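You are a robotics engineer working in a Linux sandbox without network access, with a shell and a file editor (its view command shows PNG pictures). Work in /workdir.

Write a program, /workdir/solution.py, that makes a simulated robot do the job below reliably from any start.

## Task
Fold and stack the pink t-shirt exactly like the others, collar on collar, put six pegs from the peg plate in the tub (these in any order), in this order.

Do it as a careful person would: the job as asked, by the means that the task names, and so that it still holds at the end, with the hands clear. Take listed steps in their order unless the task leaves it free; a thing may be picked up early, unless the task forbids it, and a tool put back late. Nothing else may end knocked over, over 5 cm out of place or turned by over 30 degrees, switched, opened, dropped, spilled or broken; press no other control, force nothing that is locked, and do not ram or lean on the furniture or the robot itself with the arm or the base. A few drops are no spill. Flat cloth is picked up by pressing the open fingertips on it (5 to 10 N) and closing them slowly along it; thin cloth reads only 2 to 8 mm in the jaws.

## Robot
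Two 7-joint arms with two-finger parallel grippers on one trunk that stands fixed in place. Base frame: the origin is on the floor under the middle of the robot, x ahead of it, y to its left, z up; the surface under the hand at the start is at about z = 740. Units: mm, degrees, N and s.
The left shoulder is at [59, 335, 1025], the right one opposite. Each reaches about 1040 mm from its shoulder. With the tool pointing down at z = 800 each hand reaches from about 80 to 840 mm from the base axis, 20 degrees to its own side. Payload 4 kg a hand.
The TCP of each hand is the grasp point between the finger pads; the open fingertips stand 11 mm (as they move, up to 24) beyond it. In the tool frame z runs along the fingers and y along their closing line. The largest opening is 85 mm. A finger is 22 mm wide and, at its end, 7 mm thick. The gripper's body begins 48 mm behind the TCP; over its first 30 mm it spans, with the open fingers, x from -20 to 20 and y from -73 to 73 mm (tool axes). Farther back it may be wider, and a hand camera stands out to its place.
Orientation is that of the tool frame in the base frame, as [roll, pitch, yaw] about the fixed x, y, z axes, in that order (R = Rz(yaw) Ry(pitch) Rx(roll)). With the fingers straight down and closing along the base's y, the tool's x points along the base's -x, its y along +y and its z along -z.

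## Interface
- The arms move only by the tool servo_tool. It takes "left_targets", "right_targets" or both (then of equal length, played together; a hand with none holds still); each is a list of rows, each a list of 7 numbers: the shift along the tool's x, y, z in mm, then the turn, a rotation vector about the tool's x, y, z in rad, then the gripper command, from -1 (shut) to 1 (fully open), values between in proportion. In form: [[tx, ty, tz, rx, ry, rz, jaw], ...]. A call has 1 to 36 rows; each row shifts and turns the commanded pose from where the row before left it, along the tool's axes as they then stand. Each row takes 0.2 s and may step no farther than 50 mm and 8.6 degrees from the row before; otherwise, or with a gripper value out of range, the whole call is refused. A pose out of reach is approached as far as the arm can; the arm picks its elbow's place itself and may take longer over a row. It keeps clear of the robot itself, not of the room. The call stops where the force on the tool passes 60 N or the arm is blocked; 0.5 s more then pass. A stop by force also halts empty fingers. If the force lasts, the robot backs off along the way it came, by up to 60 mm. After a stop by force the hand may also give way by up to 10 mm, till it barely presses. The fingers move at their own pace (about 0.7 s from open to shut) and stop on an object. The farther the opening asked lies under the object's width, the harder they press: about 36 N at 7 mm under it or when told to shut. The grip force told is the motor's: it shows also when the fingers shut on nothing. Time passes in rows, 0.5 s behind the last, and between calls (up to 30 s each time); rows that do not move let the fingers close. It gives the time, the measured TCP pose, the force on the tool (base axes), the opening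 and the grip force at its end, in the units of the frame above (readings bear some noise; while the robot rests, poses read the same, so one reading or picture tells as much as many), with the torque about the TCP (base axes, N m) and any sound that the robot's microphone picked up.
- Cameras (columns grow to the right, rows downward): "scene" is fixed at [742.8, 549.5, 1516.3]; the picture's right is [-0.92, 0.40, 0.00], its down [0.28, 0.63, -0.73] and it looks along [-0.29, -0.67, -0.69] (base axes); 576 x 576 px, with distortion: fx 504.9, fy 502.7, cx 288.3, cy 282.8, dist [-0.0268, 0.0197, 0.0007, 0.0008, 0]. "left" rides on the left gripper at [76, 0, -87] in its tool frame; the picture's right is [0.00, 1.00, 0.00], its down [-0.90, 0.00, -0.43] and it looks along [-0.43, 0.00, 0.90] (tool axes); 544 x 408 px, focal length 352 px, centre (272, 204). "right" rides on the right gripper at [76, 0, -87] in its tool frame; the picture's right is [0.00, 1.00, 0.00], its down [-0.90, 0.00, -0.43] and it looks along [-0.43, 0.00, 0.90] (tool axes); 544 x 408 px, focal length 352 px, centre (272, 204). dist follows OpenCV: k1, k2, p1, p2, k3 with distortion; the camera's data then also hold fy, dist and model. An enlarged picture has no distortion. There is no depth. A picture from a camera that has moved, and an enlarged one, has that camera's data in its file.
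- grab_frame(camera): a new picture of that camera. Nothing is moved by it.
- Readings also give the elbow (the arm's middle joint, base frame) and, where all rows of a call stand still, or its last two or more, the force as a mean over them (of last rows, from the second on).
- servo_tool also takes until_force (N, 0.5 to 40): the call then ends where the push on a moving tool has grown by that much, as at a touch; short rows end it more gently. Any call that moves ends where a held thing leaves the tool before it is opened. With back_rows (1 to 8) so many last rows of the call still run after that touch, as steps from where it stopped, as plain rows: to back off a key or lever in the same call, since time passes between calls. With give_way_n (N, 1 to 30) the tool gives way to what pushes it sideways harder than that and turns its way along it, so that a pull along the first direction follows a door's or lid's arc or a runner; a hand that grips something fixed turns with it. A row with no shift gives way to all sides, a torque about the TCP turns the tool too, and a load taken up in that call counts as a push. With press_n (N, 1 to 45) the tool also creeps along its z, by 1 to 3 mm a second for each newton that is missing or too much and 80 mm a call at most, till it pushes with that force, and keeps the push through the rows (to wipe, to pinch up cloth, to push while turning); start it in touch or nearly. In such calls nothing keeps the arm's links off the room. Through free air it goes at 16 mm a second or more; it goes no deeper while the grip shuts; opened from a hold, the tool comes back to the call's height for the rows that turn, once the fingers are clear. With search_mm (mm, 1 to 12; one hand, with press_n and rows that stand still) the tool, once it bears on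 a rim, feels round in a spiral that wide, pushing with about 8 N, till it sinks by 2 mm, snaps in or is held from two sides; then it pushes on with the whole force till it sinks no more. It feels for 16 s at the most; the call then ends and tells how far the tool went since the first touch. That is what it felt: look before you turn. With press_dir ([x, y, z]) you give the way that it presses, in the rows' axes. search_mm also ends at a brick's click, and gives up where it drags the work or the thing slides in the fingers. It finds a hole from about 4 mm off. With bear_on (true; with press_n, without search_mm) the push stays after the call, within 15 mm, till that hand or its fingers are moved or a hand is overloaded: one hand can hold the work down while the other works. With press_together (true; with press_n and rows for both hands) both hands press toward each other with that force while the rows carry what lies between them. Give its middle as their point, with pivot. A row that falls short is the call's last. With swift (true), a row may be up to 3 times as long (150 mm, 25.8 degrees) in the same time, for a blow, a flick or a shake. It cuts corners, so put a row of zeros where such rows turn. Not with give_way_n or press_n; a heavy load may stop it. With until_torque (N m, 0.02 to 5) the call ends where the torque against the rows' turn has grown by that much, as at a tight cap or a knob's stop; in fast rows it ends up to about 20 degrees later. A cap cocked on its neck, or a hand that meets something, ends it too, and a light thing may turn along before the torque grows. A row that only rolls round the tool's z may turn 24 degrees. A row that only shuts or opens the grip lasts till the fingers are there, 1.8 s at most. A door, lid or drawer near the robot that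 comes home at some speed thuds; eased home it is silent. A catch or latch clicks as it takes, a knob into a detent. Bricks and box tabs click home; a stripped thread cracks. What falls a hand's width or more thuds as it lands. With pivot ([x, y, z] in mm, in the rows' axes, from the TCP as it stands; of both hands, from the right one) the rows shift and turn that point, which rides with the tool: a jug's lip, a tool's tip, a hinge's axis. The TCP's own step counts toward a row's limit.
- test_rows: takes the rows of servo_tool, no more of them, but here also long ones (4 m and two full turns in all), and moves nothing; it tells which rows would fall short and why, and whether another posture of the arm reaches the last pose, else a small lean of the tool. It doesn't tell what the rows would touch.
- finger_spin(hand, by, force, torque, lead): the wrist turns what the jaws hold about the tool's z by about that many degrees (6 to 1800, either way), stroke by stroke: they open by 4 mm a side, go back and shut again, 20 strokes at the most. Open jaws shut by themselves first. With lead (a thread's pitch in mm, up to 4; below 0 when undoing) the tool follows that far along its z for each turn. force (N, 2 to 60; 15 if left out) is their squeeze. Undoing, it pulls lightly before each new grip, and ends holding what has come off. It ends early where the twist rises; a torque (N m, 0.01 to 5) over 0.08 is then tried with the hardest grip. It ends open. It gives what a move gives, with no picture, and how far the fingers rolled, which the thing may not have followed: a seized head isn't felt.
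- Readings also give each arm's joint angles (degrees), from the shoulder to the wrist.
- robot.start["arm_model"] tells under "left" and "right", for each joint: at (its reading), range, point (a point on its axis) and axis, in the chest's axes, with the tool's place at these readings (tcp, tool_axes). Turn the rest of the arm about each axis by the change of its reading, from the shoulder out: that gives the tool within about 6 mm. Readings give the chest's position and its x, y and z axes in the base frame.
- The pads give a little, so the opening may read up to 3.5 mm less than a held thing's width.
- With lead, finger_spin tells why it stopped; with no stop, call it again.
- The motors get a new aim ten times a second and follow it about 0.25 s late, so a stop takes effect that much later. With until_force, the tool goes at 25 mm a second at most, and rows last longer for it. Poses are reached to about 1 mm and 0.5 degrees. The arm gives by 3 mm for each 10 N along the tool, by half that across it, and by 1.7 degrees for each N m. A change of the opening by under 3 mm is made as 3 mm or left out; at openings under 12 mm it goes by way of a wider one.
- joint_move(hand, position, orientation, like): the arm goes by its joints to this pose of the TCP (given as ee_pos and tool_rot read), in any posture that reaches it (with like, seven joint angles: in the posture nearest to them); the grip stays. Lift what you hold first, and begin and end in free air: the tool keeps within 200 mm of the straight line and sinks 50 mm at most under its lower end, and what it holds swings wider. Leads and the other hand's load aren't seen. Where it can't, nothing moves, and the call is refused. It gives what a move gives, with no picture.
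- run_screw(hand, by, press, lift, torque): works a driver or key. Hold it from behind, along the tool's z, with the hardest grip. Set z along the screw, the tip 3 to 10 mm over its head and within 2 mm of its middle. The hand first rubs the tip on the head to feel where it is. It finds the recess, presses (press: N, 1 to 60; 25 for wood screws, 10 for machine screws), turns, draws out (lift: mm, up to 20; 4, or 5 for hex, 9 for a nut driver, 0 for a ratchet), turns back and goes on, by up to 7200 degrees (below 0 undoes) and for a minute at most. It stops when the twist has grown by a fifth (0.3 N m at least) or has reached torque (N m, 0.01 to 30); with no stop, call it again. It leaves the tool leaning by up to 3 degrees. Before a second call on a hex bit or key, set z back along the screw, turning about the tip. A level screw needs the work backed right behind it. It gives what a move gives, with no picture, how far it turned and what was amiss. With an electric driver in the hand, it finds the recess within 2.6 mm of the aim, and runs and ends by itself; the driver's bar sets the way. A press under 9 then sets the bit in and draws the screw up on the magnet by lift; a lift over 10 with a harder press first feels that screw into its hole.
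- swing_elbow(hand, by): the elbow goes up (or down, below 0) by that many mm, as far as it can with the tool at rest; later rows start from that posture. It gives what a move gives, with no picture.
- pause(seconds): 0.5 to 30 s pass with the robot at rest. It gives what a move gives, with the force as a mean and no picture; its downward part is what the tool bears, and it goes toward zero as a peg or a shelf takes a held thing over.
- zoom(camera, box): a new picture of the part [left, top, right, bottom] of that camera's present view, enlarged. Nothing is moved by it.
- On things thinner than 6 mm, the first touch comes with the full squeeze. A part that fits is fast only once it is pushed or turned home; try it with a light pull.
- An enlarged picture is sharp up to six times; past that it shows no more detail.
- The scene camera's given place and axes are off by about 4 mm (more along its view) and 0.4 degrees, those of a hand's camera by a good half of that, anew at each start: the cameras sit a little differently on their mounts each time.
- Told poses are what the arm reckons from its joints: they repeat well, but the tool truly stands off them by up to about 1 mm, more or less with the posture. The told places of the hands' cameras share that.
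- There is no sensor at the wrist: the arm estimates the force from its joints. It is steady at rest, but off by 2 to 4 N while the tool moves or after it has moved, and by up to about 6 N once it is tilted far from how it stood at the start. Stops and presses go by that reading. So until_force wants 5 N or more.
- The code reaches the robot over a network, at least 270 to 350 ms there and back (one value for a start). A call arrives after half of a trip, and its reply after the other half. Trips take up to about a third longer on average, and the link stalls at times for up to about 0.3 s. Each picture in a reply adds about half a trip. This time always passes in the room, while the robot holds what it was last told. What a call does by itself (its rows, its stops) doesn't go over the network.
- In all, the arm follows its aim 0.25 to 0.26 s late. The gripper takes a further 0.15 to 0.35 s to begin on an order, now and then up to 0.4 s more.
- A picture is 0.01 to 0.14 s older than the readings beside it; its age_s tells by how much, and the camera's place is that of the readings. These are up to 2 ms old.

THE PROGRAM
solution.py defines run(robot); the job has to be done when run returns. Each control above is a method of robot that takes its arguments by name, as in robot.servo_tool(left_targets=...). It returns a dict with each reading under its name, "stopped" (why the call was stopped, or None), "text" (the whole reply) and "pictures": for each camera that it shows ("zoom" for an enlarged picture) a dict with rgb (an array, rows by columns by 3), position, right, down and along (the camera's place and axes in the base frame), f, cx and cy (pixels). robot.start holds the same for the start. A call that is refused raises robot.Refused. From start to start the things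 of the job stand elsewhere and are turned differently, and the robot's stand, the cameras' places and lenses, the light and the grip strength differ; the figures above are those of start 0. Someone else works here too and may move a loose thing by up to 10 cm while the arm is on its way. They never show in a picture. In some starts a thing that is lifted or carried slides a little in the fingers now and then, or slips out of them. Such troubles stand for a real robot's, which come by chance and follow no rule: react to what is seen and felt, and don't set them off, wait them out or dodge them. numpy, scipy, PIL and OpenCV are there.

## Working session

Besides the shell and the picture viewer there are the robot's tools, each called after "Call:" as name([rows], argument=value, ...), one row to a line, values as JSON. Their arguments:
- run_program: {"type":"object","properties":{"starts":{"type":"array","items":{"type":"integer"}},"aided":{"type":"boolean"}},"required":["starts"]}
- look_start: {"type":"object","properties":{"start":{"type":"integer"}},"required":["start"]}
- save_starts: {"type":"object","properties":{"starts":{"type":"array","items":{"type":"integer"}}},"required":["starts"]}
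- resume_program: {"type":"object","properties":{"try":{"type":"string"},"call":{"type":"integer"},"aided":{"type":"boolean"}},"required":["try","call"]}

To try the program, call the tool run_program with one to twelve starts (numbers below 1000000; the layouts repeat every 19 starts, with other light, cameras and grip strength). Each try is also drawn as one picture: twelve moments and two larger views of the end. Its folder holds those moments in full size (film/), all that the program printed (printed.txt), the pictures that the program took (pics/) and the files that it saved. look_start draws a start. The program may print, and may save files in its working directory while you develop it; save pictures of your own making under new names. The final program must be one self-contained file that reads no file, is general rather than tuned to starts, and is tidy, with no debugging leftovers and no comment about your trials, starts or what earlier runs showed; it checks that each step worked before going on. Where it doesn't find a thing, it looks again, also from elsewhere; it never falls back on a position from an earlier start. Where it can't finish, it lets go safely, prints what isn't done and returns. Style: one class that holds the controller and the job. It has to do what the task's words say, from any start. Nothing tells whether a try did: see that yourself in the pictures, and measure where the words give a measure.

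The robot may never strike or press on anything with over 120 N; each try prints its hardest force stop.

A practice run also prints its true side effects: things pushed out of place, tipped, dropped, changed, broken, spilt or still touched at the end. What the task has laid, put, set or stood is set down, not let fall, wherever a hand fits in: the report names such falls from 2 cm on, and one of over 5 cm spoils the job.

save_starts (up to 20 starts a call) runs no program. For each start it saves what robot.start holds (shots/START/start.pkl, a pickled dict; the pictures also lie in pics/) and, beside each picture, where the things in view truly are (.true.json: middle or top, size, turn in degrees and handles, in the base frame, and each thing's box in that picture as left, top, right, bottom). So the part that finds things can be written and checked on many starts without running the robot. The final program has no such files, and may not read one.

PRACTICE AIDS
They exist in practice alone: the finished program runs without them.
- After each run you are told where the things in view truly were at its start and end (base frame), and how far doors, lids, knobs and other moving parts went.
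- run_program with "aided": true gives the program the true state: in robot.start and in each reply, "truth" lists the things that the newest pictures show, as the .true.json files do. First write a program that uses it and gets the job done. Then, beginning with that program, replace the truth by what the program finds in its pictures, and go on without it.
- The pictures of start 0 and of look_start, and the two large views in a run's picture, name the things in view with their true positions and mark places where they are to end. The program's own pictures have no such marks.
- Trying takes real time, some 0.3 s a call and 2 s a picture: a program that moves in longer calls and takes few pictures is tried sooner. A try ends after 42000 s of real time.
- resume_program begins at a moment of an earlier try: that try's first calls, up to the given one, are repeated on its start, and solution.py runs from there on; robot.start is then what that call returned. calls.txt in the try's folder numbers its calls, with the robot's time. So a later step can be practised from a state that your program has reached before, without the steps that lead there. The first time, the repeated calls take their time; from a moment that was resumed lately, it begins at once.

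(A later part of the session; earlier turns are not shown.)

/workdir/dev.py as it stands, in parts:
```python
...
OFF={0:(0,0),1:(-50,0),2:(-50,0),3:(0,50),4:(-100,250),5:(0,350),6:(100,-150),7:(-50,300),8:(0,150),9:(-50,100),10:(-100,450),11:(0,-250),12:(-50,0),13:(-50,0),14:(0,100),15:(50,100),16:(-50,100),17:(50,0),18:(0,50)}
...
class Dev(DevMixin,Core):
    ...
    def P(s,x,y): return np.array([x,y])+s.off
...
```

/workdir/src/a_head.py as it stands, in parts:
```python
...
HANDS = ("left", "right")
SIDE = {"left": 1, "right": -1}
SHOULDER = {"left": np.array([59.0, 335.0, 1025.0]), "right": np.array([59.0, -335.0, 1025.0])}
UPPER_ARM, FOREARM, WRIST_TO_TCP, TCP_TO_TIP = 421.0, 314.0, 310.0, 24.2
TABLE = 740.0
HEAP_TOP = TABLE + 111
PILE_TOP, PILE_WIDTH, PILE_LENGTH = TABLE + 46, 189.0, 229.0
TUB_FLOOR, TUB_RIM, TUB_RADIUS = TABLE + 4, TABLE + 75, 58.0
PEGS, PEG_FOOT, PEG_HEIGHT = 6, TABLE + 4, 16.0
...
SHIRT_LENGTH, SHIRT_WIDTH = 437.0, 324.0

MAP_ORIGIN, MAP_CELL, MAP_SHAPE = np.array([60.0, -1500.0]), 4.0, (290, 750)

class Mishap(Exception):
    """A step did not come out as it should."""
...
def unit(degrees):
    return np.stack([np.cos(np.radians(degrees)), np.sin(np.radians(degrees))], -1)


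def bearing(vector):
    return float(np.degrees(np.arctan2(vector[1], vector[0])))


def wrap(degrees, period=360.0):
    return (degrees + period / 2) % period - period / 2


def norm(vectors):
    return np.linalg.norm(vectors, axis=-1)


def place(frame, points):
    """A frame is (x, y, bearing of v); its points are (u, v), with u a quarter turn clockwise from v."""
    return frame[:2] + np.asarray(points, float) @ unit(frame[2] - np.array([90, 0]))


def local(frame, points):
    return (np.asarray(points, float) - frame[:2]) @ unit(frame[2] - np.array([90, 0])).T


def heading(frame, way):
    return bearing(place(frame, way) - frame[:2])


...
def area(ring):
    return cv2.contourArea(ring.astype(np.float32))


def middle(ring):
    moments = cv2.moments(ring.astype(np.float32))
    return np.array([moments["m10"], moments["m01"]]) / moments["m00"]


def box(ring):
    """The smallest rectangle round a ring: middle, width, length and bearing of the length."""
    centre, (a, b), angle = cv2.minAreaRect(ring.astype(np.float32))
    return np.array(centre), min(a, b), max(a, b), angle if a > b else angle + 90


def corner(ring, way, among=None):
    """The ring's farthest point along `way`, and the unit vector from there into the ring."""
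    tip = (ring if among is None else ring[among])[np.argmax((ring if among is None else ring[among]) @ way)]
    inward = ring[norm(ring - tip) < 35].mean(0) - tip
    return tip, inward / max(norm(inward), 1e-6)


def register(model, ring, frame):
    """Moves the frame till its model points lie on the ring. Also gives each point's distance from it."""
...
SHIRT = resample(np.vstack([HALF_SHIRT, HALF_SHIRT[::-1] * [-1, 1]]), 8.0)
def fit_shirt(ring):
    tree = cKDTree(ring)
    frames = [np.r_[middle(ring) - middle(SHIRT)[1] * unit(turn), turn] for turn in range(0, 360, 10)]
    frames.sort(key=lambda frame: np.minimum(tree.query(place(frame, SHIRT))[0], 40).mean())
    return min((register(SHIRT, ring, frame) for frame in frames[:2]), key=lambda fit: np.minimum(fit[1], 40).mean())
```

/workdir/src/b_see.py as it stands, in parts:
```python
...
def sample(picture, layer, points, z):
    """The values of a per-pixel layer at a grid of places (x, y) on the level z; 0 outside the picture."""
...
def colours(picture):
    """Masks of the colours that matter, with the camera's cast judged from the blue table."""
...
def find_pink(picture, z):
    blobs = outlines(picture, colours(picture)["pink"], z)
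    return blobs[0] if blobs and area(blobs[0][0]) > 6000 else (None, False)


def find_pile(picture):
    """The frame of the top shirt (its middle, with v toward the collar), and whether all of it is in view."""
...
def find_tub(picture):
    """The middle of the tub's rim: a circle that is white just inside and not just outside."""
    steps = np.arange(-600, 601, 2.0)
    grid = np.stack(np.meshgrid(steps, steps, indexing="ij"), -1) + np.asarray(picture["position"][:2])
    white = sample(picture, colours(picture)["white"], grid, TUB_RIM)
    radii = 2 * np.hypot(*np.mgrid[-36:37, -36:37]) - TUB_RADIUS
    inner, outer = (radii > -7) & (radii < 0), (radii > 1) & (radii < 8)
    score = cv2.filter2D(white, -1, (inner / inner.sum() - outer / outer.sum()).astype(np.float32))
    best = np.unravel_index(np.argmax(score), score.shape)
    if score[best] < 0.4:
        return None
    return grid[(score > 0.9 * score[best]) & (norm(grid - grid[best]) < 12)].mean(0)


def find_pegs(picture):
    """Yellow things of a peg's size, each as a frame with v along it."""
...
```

```bash
cd /workdir; sed -i 's/if score\[best\] < 0.4:/if score[best] < 0.53:/' src/b_see.py
cat > src/c_arm.py <<'E'
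# ---------------------------------------------------------------- poses
# A pose is (x, y, z of the TCP, azimuth of the tool's x, lean x, lean y, opening). The lean tells by how
# many degrees, and to which side, the fingers point away from straight down.

def tool_axes(poses):
    c, s = np.cos(np.radians(poses[..., 3])), np.sin(np.radians(poses[..., 3]))
    zero = np.zeros_like(c)
    upright = np.stack([c, s, zero, s, -c, zero, zero, zero, zero - 1], -1).reshape(*c.shape, 3, 3)
    return Rotation.from_rotvec(np.stack([poses[..., 5], -poses[..., 4], zero], -1), degrees=True).as_matrix() @ upright


def poses_at(points, az, leans, opening, offsets):
    """The poses that put the tool's points `offsets` at `points`, one for each lean."""
    poses = np.zeros((len(leans), 7))
    poses[:, 3], poses[:, 4:6], poses[:, 6] = az, leans, opening
    poses[:, :3] = points - (tool_axes(poses) @ np.asarray(offsets, float)[..., None])[..., 0]
    return poses


def strain(hand, poses):
    """How far (mm or degrees) poses lie outside the arm's comfortable range; 0 inside."""
    fingers = tool_axes(poses)[..., 2]
    arm = poses[..., :3] - WRIST_TO_TCP * fingers - SHOULDER[hand]
    span = np.clip(norm(arm), 275, 712)[..., None]
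    line = arm / norm(arm)[..., None]
    up = [0, 0, 1] - line[..., 2:] * line
    along = (span ** 2 + FOREARM ** 2 - UPPER_ARM ** 2) / (2 * span)
    forearm = (along * line - np.sqrt(FOREARM ** 2 - along ** 2) * up / (norm(up)[..., None] + 1e-9)) / FOREARM
    bend = np.degrees(np.arccos(np.clip((forearm * fingers).sum(-1), -1, 1)))
    return np.abs(norm(arm) - span[..., 0]) + np.maximum(bend - 106, 0)


def outward(hand, point):
    return bearing(np.asarray(point[:2]) - SHOULDER[hand][:2])


def finger_length(opening):
    """How far the fingertips stand beyond the TCP."""
    return TCP_TO_TIP - 57.15 * (1 - np.sqrt(1 - (opening / 114.3 - 0.103) ** 2))


def shifted(pose, by=(0, 0, 0), opening=None):
    return np.r_[pose[:3] + by, pose[3:6], pose[6] if opening is None else opening]


def servo_rows(path):
    rows = []
    for a, b in zip(path, path[1:]):
        axes = tool_axes(a)
        turn = Rotation.from_matrix(axes.T @ tool_axes(b)).as_rotvec()
        rows.append(np.r_[axes.T @ (b[:3] - a[:3]), turn, np.clip(b[6] / 42.5 - 1, -1, 1)].tolist())
    return rows


LEANS = np.stack(np.meshgrid(np.arange(-100, 101, 4.0), np.arange(-100, 101, 4.0)), -1).reshape(-1, 2)


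class Job:
    """Controls the two arms and does the job."""

    def __init__(self, robot):
        self.robot = robot
        self.now = robot.start
        self.aim = {}
        for hand in HANDS:
            roll = self.now[hand + "_joint angles"][6]
            self.aim[hand] = self.measured(hand, outward(hand, self.now[hand + "_ee_pos"]) - SIDE[hand] * roll)
        self.holding = set()
        self.cells = MAP_ORIGIN + MAP_CELL * np.stack(np.mgrid[:MAP_SHAPE[0], :MAP_SHAPE[1]], -1)
        self.bare = np.zeros(MAP_SHAPE, bool)
        self.low = np.zeros(MAP_SHAPE, bool)
        self.views = []
        self.plan = self.pile = self.frame = self.ring = None

    # ------------------------------------------------------------ moving

    def measured(self, hand, near_az):
        axes = Rotation.from_euler("xyz", self.now[hand + "_tool_rot"], degrees=True).as_matrix()
        fingers = axes[:, 2]
        lean = unit(bearing(fingers)) * bearing((-fingers[2], norm(fingers[:2])))
        upright = Rotation.from_rotvec([-lean[1], lean[0], 0.0], degrees=True).as_matrix() @ axes
        az = near_az + wrap(bearing(upright[:, 0]) - near_az)
        return np.r_[self.now[hand + "_ee_pos"], az, lean, self.now[hand + "_opening"]]

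    def tip(self, hand):
        return self.aim[hand][:3] + TCP_TO_TIP * tool_axes(self.aim[hand])[:, 2]

    def pose(self, hand, point, az=None, opening=None, lean=(0, 0), offset=(0, 0, TCP_TO_TIP), rather=None):
        """The pose with the fingertips at a point, as near to the wished lean as the arm allows.

        `rather` is the bearing along which the lean had best give way."""
        az = self.aim[hand][3] if az is None else az
        opening = self.aim[hand][6] if opening is None else opening
        options = poses_at(point, az, LEANS + lean, opening, offset)
        cost = 20 * strain(hand, options) + norm(LEANS) + 1e3 * (norm(LEANS + lean) > 105)
        if rather is not None:
            cost += 3 * np.abs(LEANS @ unit(rather + 90))
        return options[np.argmin(cost)]

    def best_hand(self, *points):
        """The hand that reaches all the points with the least lean."""
        def effort(hand):
            return max(norm(self.pose(hand, point)[4:6]) + 0.01 * norm(point - SHOULDER[hand]) for point in map(np.array, points))
        return min(HANDS, key=effort)

    def move(self, routes, step=48.0, **options):
        """Takes the hands through their waypoints together; a waypoint is a pose or (pose, step).

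        Returns False if the touch asked for in the options ended the move."""
        routes = {hand: route if isinstance(route, list) else [route] for hand, route in routes.items()}
        paths = {hand: [self.aim[hand]] for hand in routes}
        for k in range(max(map(len, routes.values()))):
            goals, count = {}, 1
            for hand, route in routes.items():
                goal = route[min(k, len(route) - 1)]
                goals[hand], pace = goal if isinstance(goal, tuple) else (goal, step)
                change = goals[hand] - paths[hand][-1]
                turn = abs(change[3]) + norm(change[4:6])
                count = max(count, norm(change[:3]) / pace, turn / (24 if step > 50 else 8))
            for hand, goal in goals.items():
                part = np.linspace(paths[hand][-1], goal, int(np.ceil(count - 1e-6)) + 1)[1:]
                part[:, 6] = goal[6]
                paths[hand].extend(part)
        count = len(paths[next(iter(paths))]) - 1
        for first in range(0, count, 36):
            parts = {hand: np.array(path[first:first + 37]) for hand, path in paths.items()}
            rows = {hand + "_targets": servo_rows(part) for hand, part in parts.items()}
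            self.now = self.robot.servo_tool(**rows, **options, **({"swift": True} if step > 50 else {}))
            stopped = self.now["stopped"]
            short = any("out of reach" in key for key in self.now)
            reached = int(np.argmin(sum(norm(part[:, :3] - self.now[hand + "_ee_pos"]) for hand, part in parts.items())))
            for hand, part in parts.items():
                self.aim[hand] = part[reached if stopped else -1].copy()
                if stopped or short:
                    self.aim[hand][:6] = self.measured(hand, self.aim[hand][3])[:6]
            if any(self.now[hand + "_opening"] < EMPTY for hand in self.holding):
                raise Mishap("it slipped out of the fingers")
            if stopped and "held thing" in stopped:
                return self.move({hand: path[min(first + reached + 1, count):] for hand, path in paths.items()}, step, **options)
            if stopped and "until_force" in options:
                return False
            if stopped:
                raise Mishap("the arm met something")
        if any(norm(self.aim[hand][:3] - path[-1][:3]) > 25 for hand, path in paths.items()):
            raise Mishap("a place was out of reach")
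        return True

    def swing(self, hand, pose):
        """Goes to a pose by the joints, into the posture with the elbow up and the wrist unwound."""
        axes = tool_axes(pose)
        out = outward(hand, pose[:3] - WRIST_TO_TCP * axes[:, 2])
        like = [-SIDE[hand] * out, 15, 0, 80, 0, 80, float(np.clip(-SIDE[hand] * (pose[3] - out), -170, 170))]
        try:
            self.now = self.robot.joint_move(hand=hand, position=pose[:3].tolist(), like=like,
                                             orientation=Rotation.from_matrix(axes).as_euler("xyz", degrees=True).tolist())
            self.aim[hand][:6] = self.measured(hand, pose[3])[:6] if self.now["stopped"] else pose[:6]
        except self.robot.Refused:
            self.move({hand: pose}, 140)

    def straighten(self, hand):
        """The elbow sinks to one side over many moves, which uses up the joints' range."""
        joints = self.now[hand + "_joint angles"]
        if max(abs(joints[2]), abs(joints[4])) > 45:
            self.swing(hand, self.aim[hand].copy())

    def parked(self, hand, clear_of):
        """A pose high up on the hand's own side, well away from a place."""
        y = SIDE[hand] * max(260, SIDE[hand] * clear_of[1] + 500)
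        return self.pose(hand, (440, y, 1130), 0, 85, (20, 0))

    def alone(self, hand, pose, place_of_work):
        """Takes one empty hand to a pose and the other out of its way."""
        other = HANDS[hand == "left"]
        goals = {hand: pose, other: self.parked(other, place_of_work)}
        self.move({h: [shifted(self.aim[h], (0, 0, np.clip(920 - self.aim[h][2], 0, 200))), goal] for h, goal in goals.items()}, 140)

    # ------------------------------------------------------------ looking

    def picture(self, hand):
        return self.robot.grab_frame(camera=hand)["pictures"][hand]

    def view(self, hand, point, distance, opening=85):
        """Looks down on a point, which comes to lie a little above the open fingers in the picture."""
        sight = np.array([76.0, 0.0, -87.0]) + distance * np.array([-0.35, 0.0, 0.937])
        self.alone(hand, self.pose(hand, point, 0, opening, (25, 0), sight), point)
        for each in HANDS:
            self.straighten(each)
        return self.picture(hand)

    def chart(self, picture):
        """Enters in the map where a picture shows bare table, and where nothing but flat wooden things."""
        masks = colours(picture)
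        self.views.append(picture)
        self.bare |= sample(picture, masks["table"], self.cells, TABLE) > 0.5
        self.low |= sample(picture, masks["table"] | masks["brown"], self.cells, TABLE) > 0.5
        labels, _ = ndimage.label(ndimage.binary_opening(self.bare, iterations=2))
        if labels.any():
            self.table = labels == 1 + np.argmax(np.bincount(labels.ravel())[1:])
        before = (self.cells[..., 0] < np.percentile(self.cells[self.table][:, 0], 2) + 12)
        self.room = MAP_CELL * (ndimage.distance_transform_edt(self.table) - ndimage.distance_transform_edt(~self.table))
        self.tip_room = MAP_CELL * ndimage.distance_transform_edt(self.table | before)
        self.hand_room = MAP_CELL * ndimage.distance_transform_edt(ndimage.binary_closing(self.low, iterations=2) | before)

    @staticmethod
    def lookup(layer, points):
        cells = np.clip(np.rint((points[..., :2] - MAP_ORIGIN) / MAP_CELL).astype(int), 0, np.array(MAP_SHAPE) - 1)
        return layer[cells[..., 0], cells[..., 1]]

    def sweep(self):
        """Pictures from high up all along the table, keeping well inside the part of it seen so far."""
        for hand, way in (("right", -1), ("left", 1)):
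            y = 250.0 * way
            for _ in range(4):
                self.alone(hand, self.pose(hand, (490, y, 1290), 0, 85, (37, 0)), (490, y))
                picture = self.picture(hand)
                self.chart(picture)
                yield picture
                farther = min(way * y + 300, (way * self.cells[self.table][:, 1]).max() - 280, 760)
                if farther < way * y + 80:
                    break
                y = way * farther

    def search(self, find, what):
        """What `find` makes of the first picture that shows the thing."""
        for pictures in (self.views[::-1], self.sweep()):
            for picture in pictures:
                found = find(picture)
                if found is not None:
                    return found
        raise Mishap(f"{what} was not found")

E
cat > src/d_job.py <<'E'
    # ------------------------------------------------------------ the lie of the table

    def survey(self):
        """Finds the pile and the free stretch of table where the shirt can be spread."""
        for hand, y in (("left", 400), ("right", -200)):
            self.swing(hand, self.pose(hand, (494, y, 1290), 0, 85, (37, 0)))
        for hand in HANDS:
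            self.chart(self.picture(hand))
        self.see_pile()
        self.chart(self.views.pop())
        self.plan_spread()
        for opening in (0, 85):
            self.chart(self.view_patch(opening))
        self.plan_spread()

    def see_pile(self):
        guess = self.pile
        for _ in range(4):
            if guess is None:
                guess = self.search(lambda picture: find_pile(picture)[0], "the pile")
            point = np.r_[guess[:2], PILE_TOP]
            self.views.append(self.view(self.best_hand(point), point, 440))
            found, whole = find_pile(self.views[-1])
            if whole and norm(found[:2] - guess[:2]) < 50:
                self.pile = found
                return
            if found is None:
                self.views.clear()
            guess = found
        raise Mishap("the pile was not found")

    def plan_spread(self):
        """Chooses the frame for the flat shirt: collar away, clear of other things and in reach of both hands."""
        inside = np.stack(np.meshgrid([-100, -35, 35, 100], np.arange(60, 400, 65)), -1).reshape(-1, 2)
        model = np.minimum(np.vstack([SHIRT[::2], inside]), [999, SHIRT_LENGTH - 10])
        necks = self.cells[::2, ::2][self.room[::2, ::2] > 0]
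        options = []
        for turn in range(-16, 17, 4):
            spread = necks[:, None] + place(np.array([0, 0, 180 + turn]), model)
            cost = (np.maximum(25 - self.lookup(self.room, spread), 0) ** 2).mean(1) + 0.3 * abs(turn)
            cost += 0.05 * np.maximum(60 - self.lookup(self.room, spread[:, np.abs(model[:, 0]) > 150]).min(1), 0)
            for hand in HANDS:
                far = necks + place(np.array([0, 0, 180 + turn]), (SIDE[hand] * 142, 0))
                cost += 0.25 * np.maximum(norm(far - SHOULDER[hand][:2]) - 930, 0)
            options.append((cost.min(), np.r_[necks[np.argmin(cost)], 180 + turn]))
        self.plan = min(options, key=lambda option: option[0])[1]
        self.folder = self.best_hand(*(self.spot(u, v) for u in (-150, 150) for v in (100, 400)))

    def spot(self, u, v, height=0):
        return np.r_[place(self.plan, (u, v)), TABLE + height]

    def view_patch(self, opening=85):
        return self.view(self.folder, self.spot(0, 190), 680, opening)

    def see_shirt(self):
        self.ring, _ = find_pink(self.view_patch(), TABLE + 6)
        if self.ring is None:
            raise Mishap("the shirt is not on the free part of the table")

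    # ------------------------------------------------------------ handling cloth

    def touch_pose(self, hand, spot, inward, turn, opening, level, slack):
        """The pose whose fingertips stand on a spot and close along the bearing `inward`, ready to turn by `turn`.

        The spot moves inward and the closing line turns as far as reach and nearby things demand."""
        inset, off, side, tilt = (a.ravel() for a in np.meshgrid(
            [0, 6, 12, 20, 30, 42], np.arange(-slack, slack + 1, 10), [-90, 90], [0, 8, -8, 16, -16, 24, -24, 30, 36, 42, 48, 54]))
        out = outward(hand, spot)
        az = out + wrap(inward + off + side - out)
        points = np.c_[spot + inset[:, None] * unit(inward), np.full(len(az), level)]
        edges = np.c_[-9 * np.clip(tilt / 16, -1, 1), 0 * az, np.full(len(az), finger_length(opening))]
        poses = poses_at(points, az, tilt[:, None] * unit(az), opening, edges)
        bulk = [(x * wide, y * (opening / 2 + extra), z) for x in (-1, 1) for y in (-1, 0, 1)
                for wide, extra, z in ((11, 8, finger_length(opening)), (14, 22, -10), (20, 33, -48))]
        bulk += [(x, y, -80) for x in (-38, 60, 100) for y in (-30, 30)]
        bulk = poses[:, None, :3] + np.einsum("nij,kj->nki", tool_axes(poses), np.array(bulk))
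        scrape = (np.maximum(10 - self.lookup(self.tip_room, bulk), 0) * (bulk[..., 2] < TABLE + 25)
                  + np.maximum(14 - self.lookup(self.hand_room, bulk), 0) * (bulk[..., 2] < TUB_RIM + 8)).max(1)
        twist = np.maximum(np.abs(az - out), np.abs(az + turn - out))
        cost = (10 * strain(hand, poses) + 6 * scrape + inset + 0.8 * np.abs(off) + 0.5 * np.abs(tilt)
                + 0.1 * twist + 10 * np.maximum(twist - 145, 0))
        return poses[np.argmin(cost)]

    def pinch(self, grips, opening=40, bias=1.0, level=TABLE, slack=30, press=3.0):
        """Pinches up cloth; a grip is (spot, bearing into the cloth, turn to follow).

        With a bias of 1 the inner finger stays where it is, so the cloth beyond it is not dragged."""
        touch = {hand: self.touch_pose(hand, *grip, opening, level, slack) for hand, grip in grips.items()}
        self.move({hand: [shifted(pose, (0, 0, 170)), shifted(pose, (0, 0, 80))] for hand, pose in touch.items()}, 140)
        routes = {}
        for hand, pose in touch.items():
            _, across, fingers = tool_axes(pose).T
            across = across * np.sign(across[:2] @ unit(grips[hand][1]))
            pressed = shifted(pose, (0, 0, -press))
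            routes[hand] = [shifted(pose, (0, 0, 16)), (pressed, 10), pressed]
            for gap in [*np.arange(opening - 14, 0, -14), 0, 0, 0]:
                rise = fingers * (finger_length(opening) - finger_length(gap))
                routes[hand].append(shifted(pressed, rise + across * bias * (opening - max(gap, 4)) / 2, gap))
        self.move(routes)
        self.confirm_grip(grips)

    def confirm_grip(self, hands):
        for _ in range(3):
            if max(self.now[hand + "_opening"] for hand in hands) > 11:
                self.now = self.robot.pause(seconds=0.7)
        if min(self.now[hand + "_opening"] for hand in hands) < EMPTY:
            self.let_go({hand: np.zeros(2) for hand in hands})
            raise Mishap("the fingers caught no cloth")
        self.holding = set(hands)

    def let_go(self, ways, comb=0, opening=40):
        """Opens the hands and draws them off, each its own way; `comb` mm of that stroke the cloth flat."""
        self.holding = set()
        routes = {}
        for hand, way in ways.items():
            start, way = shifted(self.aim[hand], opening=opening), np.r_[way, 0]
            stroke = (shifted(start, way * comb + (0, 0, 2)), 14) if comb else shifted(start, way * 6 + (0, 0, 14))
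            routes[hand] = [start, start, stroke, shifted(start, way * (comb + 12) + (0, 0, 60))]
        self.move(routes)

    def arc(self, hand, target, turn, lean, rise, count=7):
        """Waypoints that carry held cloth over to a target, as a page is turned."""
        start, route = self.tip(hand), []
        for part in np.arange(1, count + 1) / count:
            way = 0.35 * (1 - np.cos(np.pi * part)) + 0.3 * part
            point = start + (target - start) * way + (0, 0, rise * norm(target - start) * np.sin(np.pi * part))
            route.append(self.pose(hand, point, self.aim[hand][3] + turn * way, 0, (1 - way) * self.aim[hand][4:6] + way * np.asarray(lean)))
        return route

    def lay_with_both(self, turns, waypoints):
        """Lifts what both hands hold and lays it toward the robot; a waypoint is (span, v, height, lean)."""
        ahead = -unit(self.plan[2])
        routes = {hand: [self.pose(hand, self.spot(SIDE[hand] * span / 2, v, height), self.aim[hand][3] + turns[hand], 0, lean * ahead)
                         for span, v, height, lean in waypoints] for hand in HANDS}
        self.move({hand: [shifted(self.aim[hand], (0, 0, 60)), routes[hand][0]] for hand in HANDS})
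        self.move({hand: routes[hand][1:] for hand in HANDS}, 45)
        self.let_go({hand: -ahead for hand in HANDS})

    # ------------------------------------------------------------ spreading the shirt

    def draw_out_heap(self):
        """Takes the heap by its crown and trails it over the table, which leaves the sleeves at its tail."""
        def whole_heap(picture):
            ring, whole = find_pink(picture, TABLE + 25)
            return middle(ring) if ring is not None else None

        centre = self.search(whole_heap, "the pink shirt")
        hand = self.best_hand(np.r_[centre, TABLE + 65], self.spot(0, 40, 50))
        for _ in range(3):
            seen = whole_heap(self.view(hand, np.r_[centre, TABLE + 25], 450))
            if seen is None:
                raise Mishap("the pink shirt was not found")
            centre, off = seen, norm(seen - centre)
            if off < 40:
                break
        self.log("heap", centre)
        az = 21
        crown = self.pose(hand, np.r_[centre + 14 * unit(az), HEAP_TOP - 46], az, 85, 35 * unit(az))
        self.move({hand: [shifted(crown, (-50, -15, 120)), shifted(crown, (-30, -10, 50)), (crown, 30), shifted(crown, opening=0)]})
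        self.confirm_grip([hand])
        self.move({hand: [shifted(self.aim[hand], (-15, 0, 60)), self.pose(hand, np.r_[centre - (45, 0), 1110], lean=crown[4:6])]}, 100)
        self.trail(hand, -90 + self.plan[2] - 180)

    def trail(self, hand, az):
        self.move({hand: self.pose(hand, self.spot(0, 315, 340), az)}, 100)
        self.move({hand: [self.pose(hand, self.spot(0, v, height)) for v, height in ((315, 246), (175, 136), (35, 46))]})
        self.let_go({hand: np.zeros(2)}, opening=70)

    def spread_by_sleeves(self):
        grips = {}
        for hand in HANDS:
            tip, inward = corner(self.ring, unit(heading(self.plan, (SIDE[hand], 0.55))))
            grips[hand] = (tip + 16 * inward, bearing(inward), 0)
            self.log("sleeve", tip, bearing(inward))
        self.pinch(grips, bias=0.5)
        span = self.K["span"]
        self.lay_with_both({hand: 0 for hand in HANDS}, [(span, 110, 420, 30), (span, 45, 385, 45), (span, 85, 305, 45),
                                                         (span, 240, 135, 25), (340, 385, 40, 0), (290, 415, 14, 0)])

    def turn_over_by_hem(self):
        grips = {}
        for hand in HANDS:
            tip, inward = corner(self.ring, unit(heading(self.plan, (0.6 * SIDE[hand], -1))))
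            grips[hand] = (tip + 16 * inward, heading(self.plan, (-SIDE[hand], 1)), -90 * SIDE[hand])
            self.log("hem", local(self.plan, tip), bearing(inward))
        self.pinch(grips, bias=0.5)
        span = 284
        self.lay_with_both({hand: -90 * SIDE[hand] for hand in HANDS}, [(span, 40, 464, 30), (span, -22, 428, 45), (span, 14, 358, 45),
                                                                        (span, 196, 156, 25), (span, 378, 36, 0), (span, 416, 8, 0)])

    # ------------------------------------------------------------ folding

    def track(self, still):
        """Looks again and moves the shirt's frame with the part of the outline that should be unchanged."""
        before = local(self.frame, self.ring[::6])
        self.see_shirt()
        frame, _ = register(before[still(*before.T)], self.ring, self.frame)
        self.log("track", frame - self.frame)
        self.frame = frame

    def edge(self, side, v):
        """How far out the outline lies on one side at a level v."""
        outline = local(self.frame, self.ring)
        level = np.abs(outline[:, 1] - v) < 15
        return (side * outline[level, 0]).max() if level.any() else 0.0

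    def fold_side(self, side, line):
        """Folds the sleeve, then the hem corner of one side over the line u = side * line."""
        hand, over = self.folder, unit(heading(self.frame, (-side, 0)))
        tip, _ = corner(self.ring, unit(heading(self.frame, (side, -0.15))), local(self.frame, self.ring)[:, 1] < 260)
        self.pinch({hand: (tip + 13 * over + 4 * unit(self.frame[2]), heading(self.frame, (-side, 0.1)), 0)}, slack=60)
        u, v = local(self.frame, self.tip(hand)[:2])
        K = self.K
        target = np.r_[place(self.frame, (side * (2 * line + K["sk"]) - u, v)), TABLE + K["sz"] + (8 if side < 0 else 0)]
        self.log("sleeve tip", local(self.frame, tip), "held", u, v, "line", line)
        self.move({hand: self.arc(hand, target, 0, -K["slean"] * over, 0.36)}, 35)
        self.let_go({hand: over}, K["scomb"], K["sop"])
        self.track(lambda u, v: side * u < 55)
        self.log("edges", [self.edge(side, v) for v in (60, 130, 200)])

        tip, inward = corner(self.ring, unit(heading(self.frame, (side, 0.7))), local(self.frame, self.ring)[:, 1] > 300)
        turn = float(np.clip(2 * wrap(bearing(over) - bearing(inward)), -100, 100)) if K["hturn"] is None else -side * K["hturn"]
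        self.pinch({hand: (tip + 16 * inward, bearing(inward), turn)})
        depth = norm(self.tip(hand)[:2] - tip) / np.sqrt(2)
        target = np.r_[place(self.frame, (side * (2 * line - SHIRT_WIDTH / 2 + depth + K["hk"]), SHIRT_LENGTH - depth + K["hv"])), TABLE + K["hz"]]
        self.log("hem tip", local(self.frame, tip), bearing(inward), "depth", depth, "turn", turn)
        self.move({hand: self.arc(hand, target, turn, -K["hlean"] * over, 0.42, 5)}, 35)
        self.let_go({hand: over}, 0, K["hop"])
        self.track(lambda u, v: (v < 40) | (side * u < 55))
        self.log("edges", [self.edge(side, v) for v in (60, 130, 200, 300, 390)])

    def fold_in_half(self):
        """Brings the hem up to the collar with both hands. Where a hand cannot reach so far, the hem is
        first lifted high enough to draw the whole shirt nearer."""
        K = self.K
        up = -unit(self.frame[2])
        outline = local(self.frame, self.ring)
        grips, ends = {}, {}
        for hand in HANDS:
            u = SIDE[hand] * (self.edge(SIDE[hand], 385) - K["fu"])
            v = outline[np.abs(outline[:, 0] - u) < 15, 1].max()
            grips[hand] = (place(self.frame, (u, v - 16)), bearing(up) - SIDE[hand] * K["fc"], 0)
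        self.pinch(grips, bias=0.5)
        held = {hand: local(self.frame, self.tip(hand)[:2]) for hand in HANDS}
        centre = (self.edge(1, 100) - self.edge(-1, 100)) / 2
        half_span = (held["left"][0] - held["right"][0]) / 2
        leans = {hand: 25 * up - 20 * unit(heading(self.frame, (SIDE[hand], 0))) for hand in HANDS}
        for draw in (0, 70, 100, 130, 160, 190):
            ends = {hand: np.r_[place(self.frame, (centre + SIDE[hand] * half_span, K["fv"] + draw)), TABLE + 22] for hand in HANDS}
            if all(norm(self.pose(hand, ends[hand], lean=leans[hand])[4:6]) < 56 for hand in HANDS):
                break
        self.log("half", held, centre, "draw", draw)
        if draw:
            self.move({hand: [self.pose(hand, self.tip(hand) + (0, 0, height), lean=self.aim[hand][4:6])
                              for height in (60, 72 + 1.13 * draw, 150)] for hand in HANDS}, 30)
        self.move({hand: self.arc(hand, ends[hand], 0, leans[hand], 0.2 if draw else 0.36, 8) for hand in HANDS}, 35)
        self.let_go({hand: up for hand in HANDS}, K["fcomb"])
        self.see_shirt()
        self.log("packet", box(self.ring), "in frame", local(self.frame, self.ring).min(0), local(self.frame, self.ring).max(0))

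    def stack(self):
        """Lifts the folded shirt by its fold, turns it round and lays it on the pile from the collar end."""
        K = self.K
        self.see_pile()
        self.see_shirt()
        centre, _, _, along = box(self.ring)
        packet = np.r_[centre, self.frame[2] + wrap(along - self.frame[2], 90)]
        outline = local(packet, self.ring)
        fold_end = outline[:, 1] > outline[:, 1].max() - 60
        u = (outline[fold_end, 0].min() + outline[fold_end, 0].max()) / 2
        v = outline[np.abs(outline[:, 0] - u) < 25, 1].max()
        spot, up = place(packet, (u, v - K["tdepth"])), -unit(packet[2])
        hand = self.best_hand(np.r_[spot, TABLE], np.r_[place(self.pile, (0, 100)), PILE_TOP + 200])
        turn = wrap(self.pile[2] - bearing(up)) + 180 * SIDE[hand]
        self.pinch({hand: (spot, bearing(up), turn)}, K["top"], K["tbias"], slack=0)
        az, lifted = self.aim[hand][3] + turn, self.tip(hand)
        self.move({hand: [self.pose(hand, lifted + np.r_[up * ahead, height]) for ahead, height in ((25, 80), (120, 320))]})
        route = [self.pose(hand, np.r_[place(self.pile, (0, K["tend"] - PILE_LENGTH / 2 + ahead)), PILE_TOP + height], az, 0,
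                           lean * unit(self.pile[2]), rather=self.pile[2]) for ahead, height, lean in K["tpath"]]
        self.log("route", np.array(route))
        self.move({hand: route[0]}, 60)
        self.move({hand: route[1:]}, 30)
        self.let_go({hand: -unit(self.pile[2])}, K["tcomb"], K["trel"])
        ring, _ = find_pink(self.view(hand, np.r_[self.pile[:2], PILE_TOP], 440), PILE_TOP + 10)
        self.log("stacked", self.pile, local(self.pile, ring).min(0), local(self.pile, ring).max(0), "fill", area(ring) / np.prod(box(ring)[1:3]))

    def do_shirt(self):
        self.draw_out_heap()
        self.see_shirt()
        self.spread_by_sleeves()
        self.see_shirt()
        self.turn_over_by_hem()
        self.see_shirt()
        self.frame, misfit = fit_shirt(self.ring)
        self.log("fit", self.frame - self.plan, misfit.mean())
        if misfit.mean() > 14:
            raise Mishap("the shirt does not lie flat")
        self.fold_side(1, PILE_WIDTH / 2)
        first = np.mean([self.edge(1, v) for v in (130, 250, 380)])
        self.fold_side(-1, PILE_WIDTH / 2 + np.clip(0.5 * (PILE_WIDTH / 2 - first), -10, 10))
        self.fold_in_half()
        self.stack()

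E
cat > src/e_pegs.py <<'E'
    # ------------------------------------------------------------ pegs

    def see_tub(self, guess):
        for _ in range(3):
            if guess is None:
                guess = self.search(find_tub, "the tub")
            point = np.r_[guess, TUB_RIM]
            picture = self.view(self.best_hand(point), point, 520)
            guess = find_tub(picture)
            if guess is not None:
                return guess, picture
            self.views.clear()
        raise Mishap("the tub was not found")

    def loose_pegs(self, picture, tub):
        return [peg for peg in find_pegs(picture) if TUB_RADIUS + 8 < norm(peg[:2] - tub) < 520]

    def peg_pose(self, hand, peg, height, opening):
        out = outward(hand, peg)
        az = out + wrap(peg[2] - out, 180)
        return self.pose(hand, np.r_[peg[:2], PEG_FOOT + height], az, opening, rather=az)

    def take_peg(self, hand, peg, tub):
        """Hovers over the peg till it lies still under the fingers, then grips it across its middle."""
        for _ in range(4):
            hover = self.peg_pose(hand, peg, 125, 31)
            self.move({hand: [shifted(self.aim[hand], (0, 0, max(0, hover[2] - self.aim[hand][2]))), hover]}, 100)
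            seen = self.loose_pegs(self.picture(hand), tub)
            if not seen:
                raise Mishap("a peg is not where it was")
            nearest = min(seen, key=lambda other: norm(other[:2] - peg[:2]))
            peg, off = nearest, norm(nearest[:2] - peg[:2])
            if off < 14:
                break
        grip = self.peg_pose(hand, peg, 4, 31)
        self.log("peg", peg, off)
        self.move({hand: shifted(grip, (0, 0, 26))})
        if not self.move({hand: grip}, 12, until_force=10) and self.tip(hand)[2] > PEG_FOOT + 10:
            self.move({hand: shifted(grip, (0, 0, 120))})
            raise Mishap("the fingers landed on something beside a peg")
        self.move({hand: shifted(self.aim[hand], opening=self.K["pgrip"])})
        self.move({hand: shifted(self.aim[hand], (0, 0, 125))}, 35)
        if self.now[hand + "_opening"] < 7:
            raise Mishap("a peg was missed")
        self.holding = {hand}

    def put_peg(self, hand, tub, count):
        """Lowers the held peg into the tub, where pegs lie in crossed layers of two. Gives the tub's place."""
        layer, side = divmod(count, 2)
        width, tilt = self.now[hand + "_opening"], self.aim[hand][4:6] @ unit(self.aim[hand][3])
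        az = outward(hand, tub) + (35 if layer % 2 else -35)
        for _ in range(4):
            self.move({hand: self.pose(hand, np.r_[tub, TUB_RIM + 80], az, lean=tilt * unit(az))})
            seen = find_tub(self.picture(hand))
            if seen is None:
                self.move({hand: self.pose(hand, np.r_[tub - 30 * unit(az), TUB_RIM + 260], az)})
                seen = find_tub(self.picture(hand))
            if seen is None:
                raise Mishap("the tub is not where it was")
            tub, off = seen, norm(seen - tub)
            if off < 20:
                break
        spot = tub + (24 * side - 12) * unit(az + 90)
        height = max(TUB_FLOOR + layer * PEG_HEIGHT + 5, TUB_RIM - 62)
        down = self.pose(hand, np.r_[spot, height], az, lean=tilt * unit(az))
        self.log("tub", tub, off, "layer", layer)
        self.move({hand: [shifted(down, (0, 0, TUB_RIM + 20 - height)), shifted(down, (0, 0, 28))]}, 35)
        self.move({hand: down}, 10, until_force=6)
        self.holding = set()
        opened = shifted(self.aim[hand], opening=width + 9)
        self.move({hand: [opened, opened, (shifted(opened, (0, 0, 25)), 12), shifted(opened, (0, 0, 130))]})
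        return tub

    def do_pegs(self):
        tub, picture = self.see_tub(None)
        pegs = self.search(lambda picture: self.loose_pegs(picture, tub) or None, "the peg plate")
        row = np.mean(pegs, 0)[:2]
        count = 0
        for _ in range(PEGS + 1):
            hand = self.best_hand(np.r_[row, PEG_FOOT], np.r_[tub, TUB_FLOOR])
            pegs = self.loose_pegs(self.view(hand, np.r_[row, PEG_FOOT], 520), tub)
            self.log("pegs", len(pegs), hand)
            if not pegs:
                break
            row = np.mean(pegs, 0)[:2]
            for peg in sorted(pegs, key=lambda peg: (peg[:2] - row) @ unit(pegs[0][2] + 90)):
                try:
                    self.take_peg(hand, peg, tub)
                    tub = self.put_peg(hand, tub, count)
                    count += 1
                except Mishap as mishap:
                    self.log("MISHAP", mishap)
                    self.holding = set()
                    break
        self.see_tub(tub)

    # ------------------------------------------------------------ the job

    def run(self):
        self.survey()
        for name, step in (("the pink shirt", self.do_shirt), ("the pegs", self.do_pegs)):
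            try:
                step()
            except Mishap as mishap:
                print(f"Not done: {name} ({mishap})")
                self.let_go({hand: np.zeros(2) for hand in HANDS})


def run(robot):
    Job(robot).run()
E
sed -i 's/^MAP_ORIGIN,/EMPTY = 1.2  # jaws that read less than this hold nothing\nMAP_ORIGIN,/' src/a_head.py
cat > build.sh <<'E'
cat src/a_head.py src/b_see.py src/c_arm.py src/d_job.py src/e_pegs.py > job.py
E
cat > devjob.py <<'E'
import os,re,time,pickle,traceback,sys,numpy as np,cv2
from job import *
import job
K0=dict(span=400,sk=21,sz=12,slean=0,scomb=0,sop=40,hturn=90,hk=0,hv=0,hz=12,hlean=0,hop=40,fu=28,fc=35,fv=45,fcomb=25,
 tdepth=15,top=50,tbias=0,tend=22,tpath=[(200,274,0),(200,209,0),(150,144,18),(60,64,36),(0,14,45)],tcomb=25,trel=35,pgrip=0)
class Spy:
    def __init__(s,robot,d): s.r=robot; s.d=d; s.Refused=robot.Refused; s.start=robot.start
    def __getattr__(s,n):
        def call(**k):
            try: r=getattr(s.r,n)(**k)
            except s.Refused as e: s.d.log('REFUSED',n,str(e)[:200]); raise
            s.d.after(n,k,r); return r
        return call
def stage():
    f=sys._getframe(); names=[]
    while f:
        if f.f_code.co_filename.endswith('job.py') and 'devjob' not in f.f_code.co_filename: names.append(f.f_code.co_name)
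        f=f.f_back
    return [n for n in names[::-1] if n not in('run','do_shirt','do_pegs','move','picture','view_patch','view','<listcomp>','<dictcomp>')]
class Dev(Job):
    def __init__(s,robot,K=None):
        s.t0=time.time(); s.f=open('log.txt','a'); s.start=int(re.search(r'start(\d+)',os.getcwd()).group(1)); s.np=0; s.nc=0; s.K=dict(K0,**(K or {})); s.truth={}; s.raw=robot
        Job.__init__(s,Spy(robot,s))
    def log(s,*a):
        def fm(x):
            if isinstance(x,dict): return '{'+' '.join(k[0]+fm(v) for k,v in x.items())+'}'
            if isinstance(x,(list,tuple,np.ndarray)): return '['+' '.join(map(fm,x))+']'
            if isinstance(x,(float,np.floating)): return f'{x:.2f}' if abs(x)<1.5 else f'{x:.0f}'
            return str(x)
        print('>',*map(fm,a),file=s.f,flush=True)
    def after(s,n,k,l):
        s.nc+=1; st=stage(); i=lambda v:' '.join(str(int(round(x))) for x in v)
        for t in l.get('truth') or []: s.truth[t['name']]=t
        if n in('grab_frame','zoom'):
            p=next(iter(l['pictures'].values())); name=f'p{s.np:02d}_{st[0] if st else "dev"}'; s.np+=1
            pickle.dump({'pic':p,'truth':l.get('truth'),'plan':s.plan,'pile':s.pile,'frame':s.frame,'stage':st},open(name+'.pkl','wb'))
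            t=s.truth.get('pink t-shirt'); print(f'{s.nc:3d} PIC',name,('C '+', '.join(i(c) for c in t['own_corners']+[t['neck'],t['centre']])+f" top{t['top_z']:.0f} open{t['lies_open']}") if t and 'peg' not in name else '',file=s.f,flush=True); return
        msg=[(l['stopped'] or '')[:100]]+[k[:12]+':'+str(v)[:140] for k,v in l.items() if 'out of reach' in k or 'sound' in k]
        hs=[h for h in HANDS if h+'_targets' in k or k.get('hand')==h] or HANDS
        print(f"{s.nc:3d} {time.time()-s.t0:4.0f} t{l['time_s']:5.1f} {n[:2]} {'.'.join(x[:9] for x in st):20}",*(f"|{h[0]} {i(l[h+'_ee_pos'])} F {i(l[h+'_contact_force'])} o{l[h+'_opening']:.1f} J {i(l[h+'_joint angles'][::2])}" for h in hs),*msg,file=s.f,flush=True)
def guard(fn,K=lambda start:{},cls=Dev):
    def run(robot):
        d=cls(robot); d.K.update(K(d.start)); d.log('K',{})
        print(K(d.start),file=d.f)
        try: fn(d)
        except Exception: print(traceback.format_exc(),file=d.f,flush=True); print('EXC')
    return run
E
cat > fake.py <<'E'
# dry run against canned pictures of a survey run: catches exceptions, shows plans and routes
import sys,os,pickle,glob,numpy as np,cv2
sys.path.insert(0,'/workdir')
from scipy.spatial.transform import Rotation as Ro
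from job import *
from dev import OFF
class Fake:
    class Refused(Exception): pass
    def __init__(s,start):
        s.start=pickle.load(open(f'/workdir/shots/{start%19}/start.pkl','rb')); s.st={k:v for k,v in s.start.items() if k!='pictures'}; s.st['stopped']=None; s.off=np.array(OFF[start%19]); s.k=0
        r=glob.glob(f'/workdir/runs/0[01][09]_start{start%19}')[0]; s.P={os.path.basename(f)[1:-4]:pickle.load(open(f,'rb'))['pic'] for f in glob.glob(r+'/p*.pkl')}
        s.cloth=[pickle.load(open(f,'rb'))['pic'] for f in sorted(glob.glob('/workdir/runs/008_start19/p0[0-6]*.pkl'))+['/workdir/runs/008_start171/p06f.pkl']*9]
    def servo_tool(s,**k):
        for h in HANDS:
            rows=k.get(h+'_targets')
            if not rows: continue
            assert len(rows)<=36
            R=Ro.from_euler('xyz',s.st[h+'_tool_rot'],degrees=True); p=np.array(s.st[h+'_ee_pos'],float); m=3 if k.get('swift') else 1; n=len(rows)
            for r in rows:
                assert np.isfinite(r).all() and np.linalg.norm(r[:3])<=50*m and np.degrees(np.linalg.norm(r[3:6]))<=8.6*m,r
                p=p+R.apply(r[:3]); R=R*Ro.from_rotvec(r[3:6]); z=R.apply([0,0,1]); d=norm(p-310*z-SHOULDER[h])
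                if not 250<d<730: s.bad=max(getattr(s,'bad',0),abs(d-490)-240); print('  STRAIN',h,p.round(),round(d),__import__('devjob').stage())
            s.st[h+'_ee_pos']=list(p); s.st[h+'_tool_rot']=list(R.as_euler('xyz',degrees=True)); s.st[h+'_opening']=max(8,42.5*(r[6]+1))
        s.st['time_s']+=.2*n+.8; return dict(s.st)
    def joint_move(s,hand,position,orientation,like):
        s.st[hand+'_ee_pos']=position; s.st[hand+'_tool_rot']=orientation; s.st[hand+'_joint angles']=like; s.st['time_s']+=7; return dict(s.st)
    def pause(s,seconds): return dict(s.st)
    def grab_frame(s,camera):
        import devjob; st=devjob.stage(); d=sys._getframe(1).f_locals['s'].d
        if 'see_shirt' in st or st==['stack']:
            p=dict(s.cloth[s.k]); s.k+=1; p['position']=np.array(p['position'])+np.r_[d.plan[:2]-[720,-335],0]
        elif 'see_pile' in st: p=s.P['04pile'] if 'sweep' not in st else s.P['03s']
        elif st[0]=='draw_out_heap': p=s.P['00s' if s.off[1]>=100 else '01s']
        elif st[0]=='survey': p=s.P[('00s' if camera=='left' else '01s') if d.plan is None else '05patch']
        else: p=s.P['06pegs']
        return dict(s.st,pictures={camera:p})
if __name__=='__main__':
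    import solution
    for st in map(int,sys.argv[1:]):
        os.makedirs(f'/tmp/fake_start{st}',exist_ok=True); os.chdir(f'/tmp/fake_start{st}'); os.system('rm -f *'); f=Fake(st); solution.run(f); print(st,round(f.st['time_s']))
E
cat > solution.py <<'E'
import sys
sys.path.insert(0,'/workdir')
from devjob import *
def go(d):
    d.survey(); d.log('plan',d.plan,d.folder,'pile',d.pile); d.do_shirt()
run=guard(go)
E
sh build.sh; time python3 fake.py 0 2 4 6 11 2>&1 | cut -c1-150; grep -v "^ *[0-9]" /tmp/fake_start{0,6,11}/log.txt | cut -c6-330
```

```text
  STRAIN left [ 532. -194.  932.] 742 ['spread_by_sleeves', 'pinch']
  STRAIN left [ 716. -260.  920.] 739 ['fold_in_half', 'see_shirt', 'alone']
0 148
2 145
  STRAIN right [540. 182. 932.] 739 ['fold_side', 'pinch']
  STRAIN right [ 319. -444.  867.] 240 ['stack']
  STRAIN right [ 311. -445.  859.] 204 ['stack']
  STRAIN right [ 304. -446.  852.] 172 ['stack']
  STRAIN right [ 296. -447.  845.] 149 ['stack']
  STRAIN right [ 288. -448.  838.] 141 ['stack']
  STRAIN right [ 280. -450.  831.] 149 ['stack']
  STRAIN right [ 272. -451.  824.] 171 ['stack']
  STRAIN right [ 264. -452.  816.] 203 ['stack']
  STRAIN right [ 257. -453.  809.] 239 ['stack']
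  STRAIN right [ 212. -459.  920.] 236 ['stack', 'alone']
  STRAIN right [ 226. -455.  952.] 202 ['stack', 'alone']
  STRAIN right [ 241. -452.  985.] 198 ['stack', 'alone']
  STRAIN right [ 255. -449. 1017.] 225 ['stack', 'alone']
4 145
  STRAIN left [ 615. -318.  930.] 770 ['spread_by_sleeves', 'pinch']
  STRAIN left [ 615. -318.  840.] 765 ['spread_by_sleeves', 'pinch']
  STRAIN left [ 615. -318.  808.] 766 ['spread_by_sleeves', 'pinch']
  STRAIN left [ 615. -318.  776.] 768 ['spread_by_sleeves', 'pinch']
  STRAIN left [ 615. -318.  767.] 769 ['spread_by_sleeves', 'pinch']
  STRAIN left [ 615. -318.  757.] 770 ['spread_by_sleeves', 'pinch']
  STRAIN left [ 615. -318.  757.] 770 ['spread_by_sleeves', 'pinch']
  STRAIN left [ 619. -318.  758.] 773 ['spread_by_sleeves', 'pinch']
  STRAIN left [ 622. -319.  759.] 776 ['spread_by_sleeves', 'pinch']
  STRAIN left [ 624. -320.  758.] 778 ['spread_by_sleeves', 'pinch']
  STRAIN left [ 624. -320.  758.] 778 ['spread_by_sleeves', 'pinch']
  STRAIN left [ 624. -320.  758.] 778 ['spread_by_sleeves', 'pinch']
  STRAIN left [ 624. -320.  788.] 775 ['spread_by_sleeves', 'lay_with_both']
  STRAIN left [ 624. -320.  818.] 774 ['spread_by_sleeves', 'lay_with_both']
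  STRAIN left [ 629. -314.  854.] 753 ['spread_by_sleeves', 'lay_with_both']
  STRAIN left [ 634. -308.  889.] 735 ['spread_by_sleeves', 'lay_with_both']
  STRAIN right [ 730. -589.  933.] 739 ['turn_over_by_hem', 'pinch']
  STRAIN left [ 383. -366.  920.] 732 ['see_shirt', 'alone']
  STRAIN left [ 721. -390.  836.] 731 ['fold_in_half', 'let_go']
  STRAIN left [ 721. -390.  920.] 735 ['fold_in_half', 'see_shirt', 'alone']
6 151
  STRAIN left [ 288. -468.  920.] 731 ['see_shirt', 'alone']
  STRAIN right [ 332. -966.  920.] 730 ['stack', 'alone']
11 151
fake_start0/log.txt:> K {}
fake_start0/log.txt:{}
fake_start0/log.txt:> plan [748 -316 180] right pile [483 -738 28]
fake_start0/log.txt:> heap [861 -22]
fake_start0/log.txt:> sleeve [522 -180] -55
fake_start0/log.txt:> sleeve [478 -399] 45
fake_start0/log.txt:> hem [159 89] -139
fake_start0/log.txt:> hem [-149 87] 141
fake_start0/log.txt:> fit [-4 -0.62 -3] 5
fake_start0/log.txt:> sleeve tip [242 109] held 199 113 line 94
fake_start0/log.txt:> track [0.85 -2 -0.34]
fake_start0/log.txt:> edges [79 80 78]
fake_start0/log.txt:> hem tip [131 391] -49 depth 24 turn -90
fake_start0/log.txt:> track [-11 10 3]
fake_start0/log.txt:> edges [81 82 82 81 78]
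fake_start0/log.txt:> sleeve tip [-241 101] held -210 107 line 101
fake_start0/log.txt:> track [0.00 0.00 0.00]
fake_start0/log.txt:> edges [85 85 82]
fake_start0/log.txt:> hem tip [-140 384] 65 depth 24 turn 90
fake_start0/log.txt:> track [-0.73 -1.50 -0.67]
fake_start0/log.txt:> edges [85 86 83 80 81]
fake_start0/log.txt:> half {l[44 425] r[-44 423]} -2 draw 0
fake_start0/log.txt:> packet [[626 -315] 181 222 174] in frame [-91 -9] [92 222]
fake_start0/log.txt:> route [[576 -687 1084 -62 4 0.00 0.00] [578 -687 1019 -62 0.00 0.00 0.00] [527 -714 953 -62 16 8 0.00] [441 -760 870 -62 32 17 0.00] [386 -790 817 -62 40 21 0.00]]
fake_start0/log.txt:> stacked [483 -738 28] [-431 195] [-212 433] fill 0.86
fake_start6/log.txt:> K {}
fake_start6/log.txt:{}
fake_start6/log.txt:> plan [828 -452 188] right pile [582 -813 -14]
fake_start6/log.txt:> heap [927 -153]
fake_start6/log.txt:> sleeve [601 -318] -50
fake_start6/log.txt:> sleeve [558 -535] 45
fake_start6/log.txt:> hem [170 67] -138
fake_start6/log.txt:> hem [-135 106] 141
fake_start6/log.txt:> fit [-4 -0.62 -11] 5
fake_start6/log.txt:> sleeve tip [242 109] held 211 115 line 94
fake_start6/log.txt:> track [0.85 -2 -0.34]
fake_start6/log.txt:> edges [79 80 78]
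fake_start6/log.txt:> hem tip [131 391] -49 depth 24 turn -90
fake_start6/log.txt:> track [-11 10 3]
fake_start6/log.txt:> edges [81 82 82 81 78]
fake_start6/log.txt:> sleeve tip [-241 101] held -209 102 line 101
fake_start6/log.txt:> track [0.00 0.00 0.00]
fake_start6/log.txt:> edges [85 85 82]
fake_start6/log.txt:> hem tip [-140 384] 65 depth 24 turn 90
fake_start6/log.txt:> track [-0.73 -1.50 -0.67]
fake_start6/log.txt:> edges [85 86 83 80 81]
fake_start6/log.txt:> half {l[38 429] r[-48 420]} -2 draw 70
fake_start6/log.txt:> packet [[706 -451] 181 222 174] in frame [-91 -9] [92 222]
fake_start6/log.txt:> route [[672 -836 1079 -104 36 -8 0.00] [675 -835 1016 -104 28 -8 0.00] [630 -825 953 -104 17 -4 0.00] [536 -802 870 -104 35 -9 0.00] [475 -787 817 -104 44 -11 0.00]]
fake_start6/log.txt:> stacked [582 -813 -14] [-465 -84] [-286 127] fill 0.86
fake_start11/log.txt:> K {}
fake_start11/log.txt:{}
fake_start11/log.txt:> plan [740 -500 196] right pile [466 -904 25]
fake_start11/log.txt:> heap [837 -284]
fake_start11/log.txt:> sleeve [511 -367] -45
fake_start11/log.txt:> sleeve [546 -603] 97
fake_start11/log.txt:> hem [179 43] -137
fake_start11/log.txt:> hem [-117 123] 145
fake_start11/log.txt:> fit [-4 -0.62 -19] 5
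fake_start11/log.txt:> sleeve tip [242 109] held 211 115 line 94
fake_start11/log.txt:> track [0.85 -2 -0.34]
fake_start11/log.txt:> edges [79 80 78]
fake_start11/log.txt:> hem tip [131 391] -49 depth 54 turn -90
fake_start11/log.txt:> track [-11 10 3]
fake_start11/log.txt:> edges [81 82 82 81 78]
fake_start11/log.txt:> sleeve tip [-241 101] held -210 107 line 101
fake_start11/log.txt:> track [0.00 0.00 0.00]
fake_start11/log.txt:> edges [85 85 82]
fake_start11/log.txt:> hem tip [-140 384] 65 depth 24 turn 90
fake_start11/log.txt:> track [-0.73 -1.50 -0.67]
fake_start11/log.txt:> edges [85 86 83 80 81]
fake_start11/log.txt:> half {l[38 430] r[-48 420]} -2 draw 70
fake_start11/log.txt:> packet [[618 -499] 181 222 174] in frame [-91 -9] [92 222]
fake_start11/log.txt:> route [[551 -860 1080 -65 32 4 0.00] [557 -857 1018 -65 16 -4 0.00] [512 -881 953 -65 16 4 0.00] [424 -924 870 -65 33 15 0.00] [366 -950 816 -65 45 19 0.00]]
fake_start11/log.txt:> stacked [466 -904 25] [-427 178] [-211 415] fill 0.86
real	0m15.086s
user	0m13.768s
sys	0m0.890s
```

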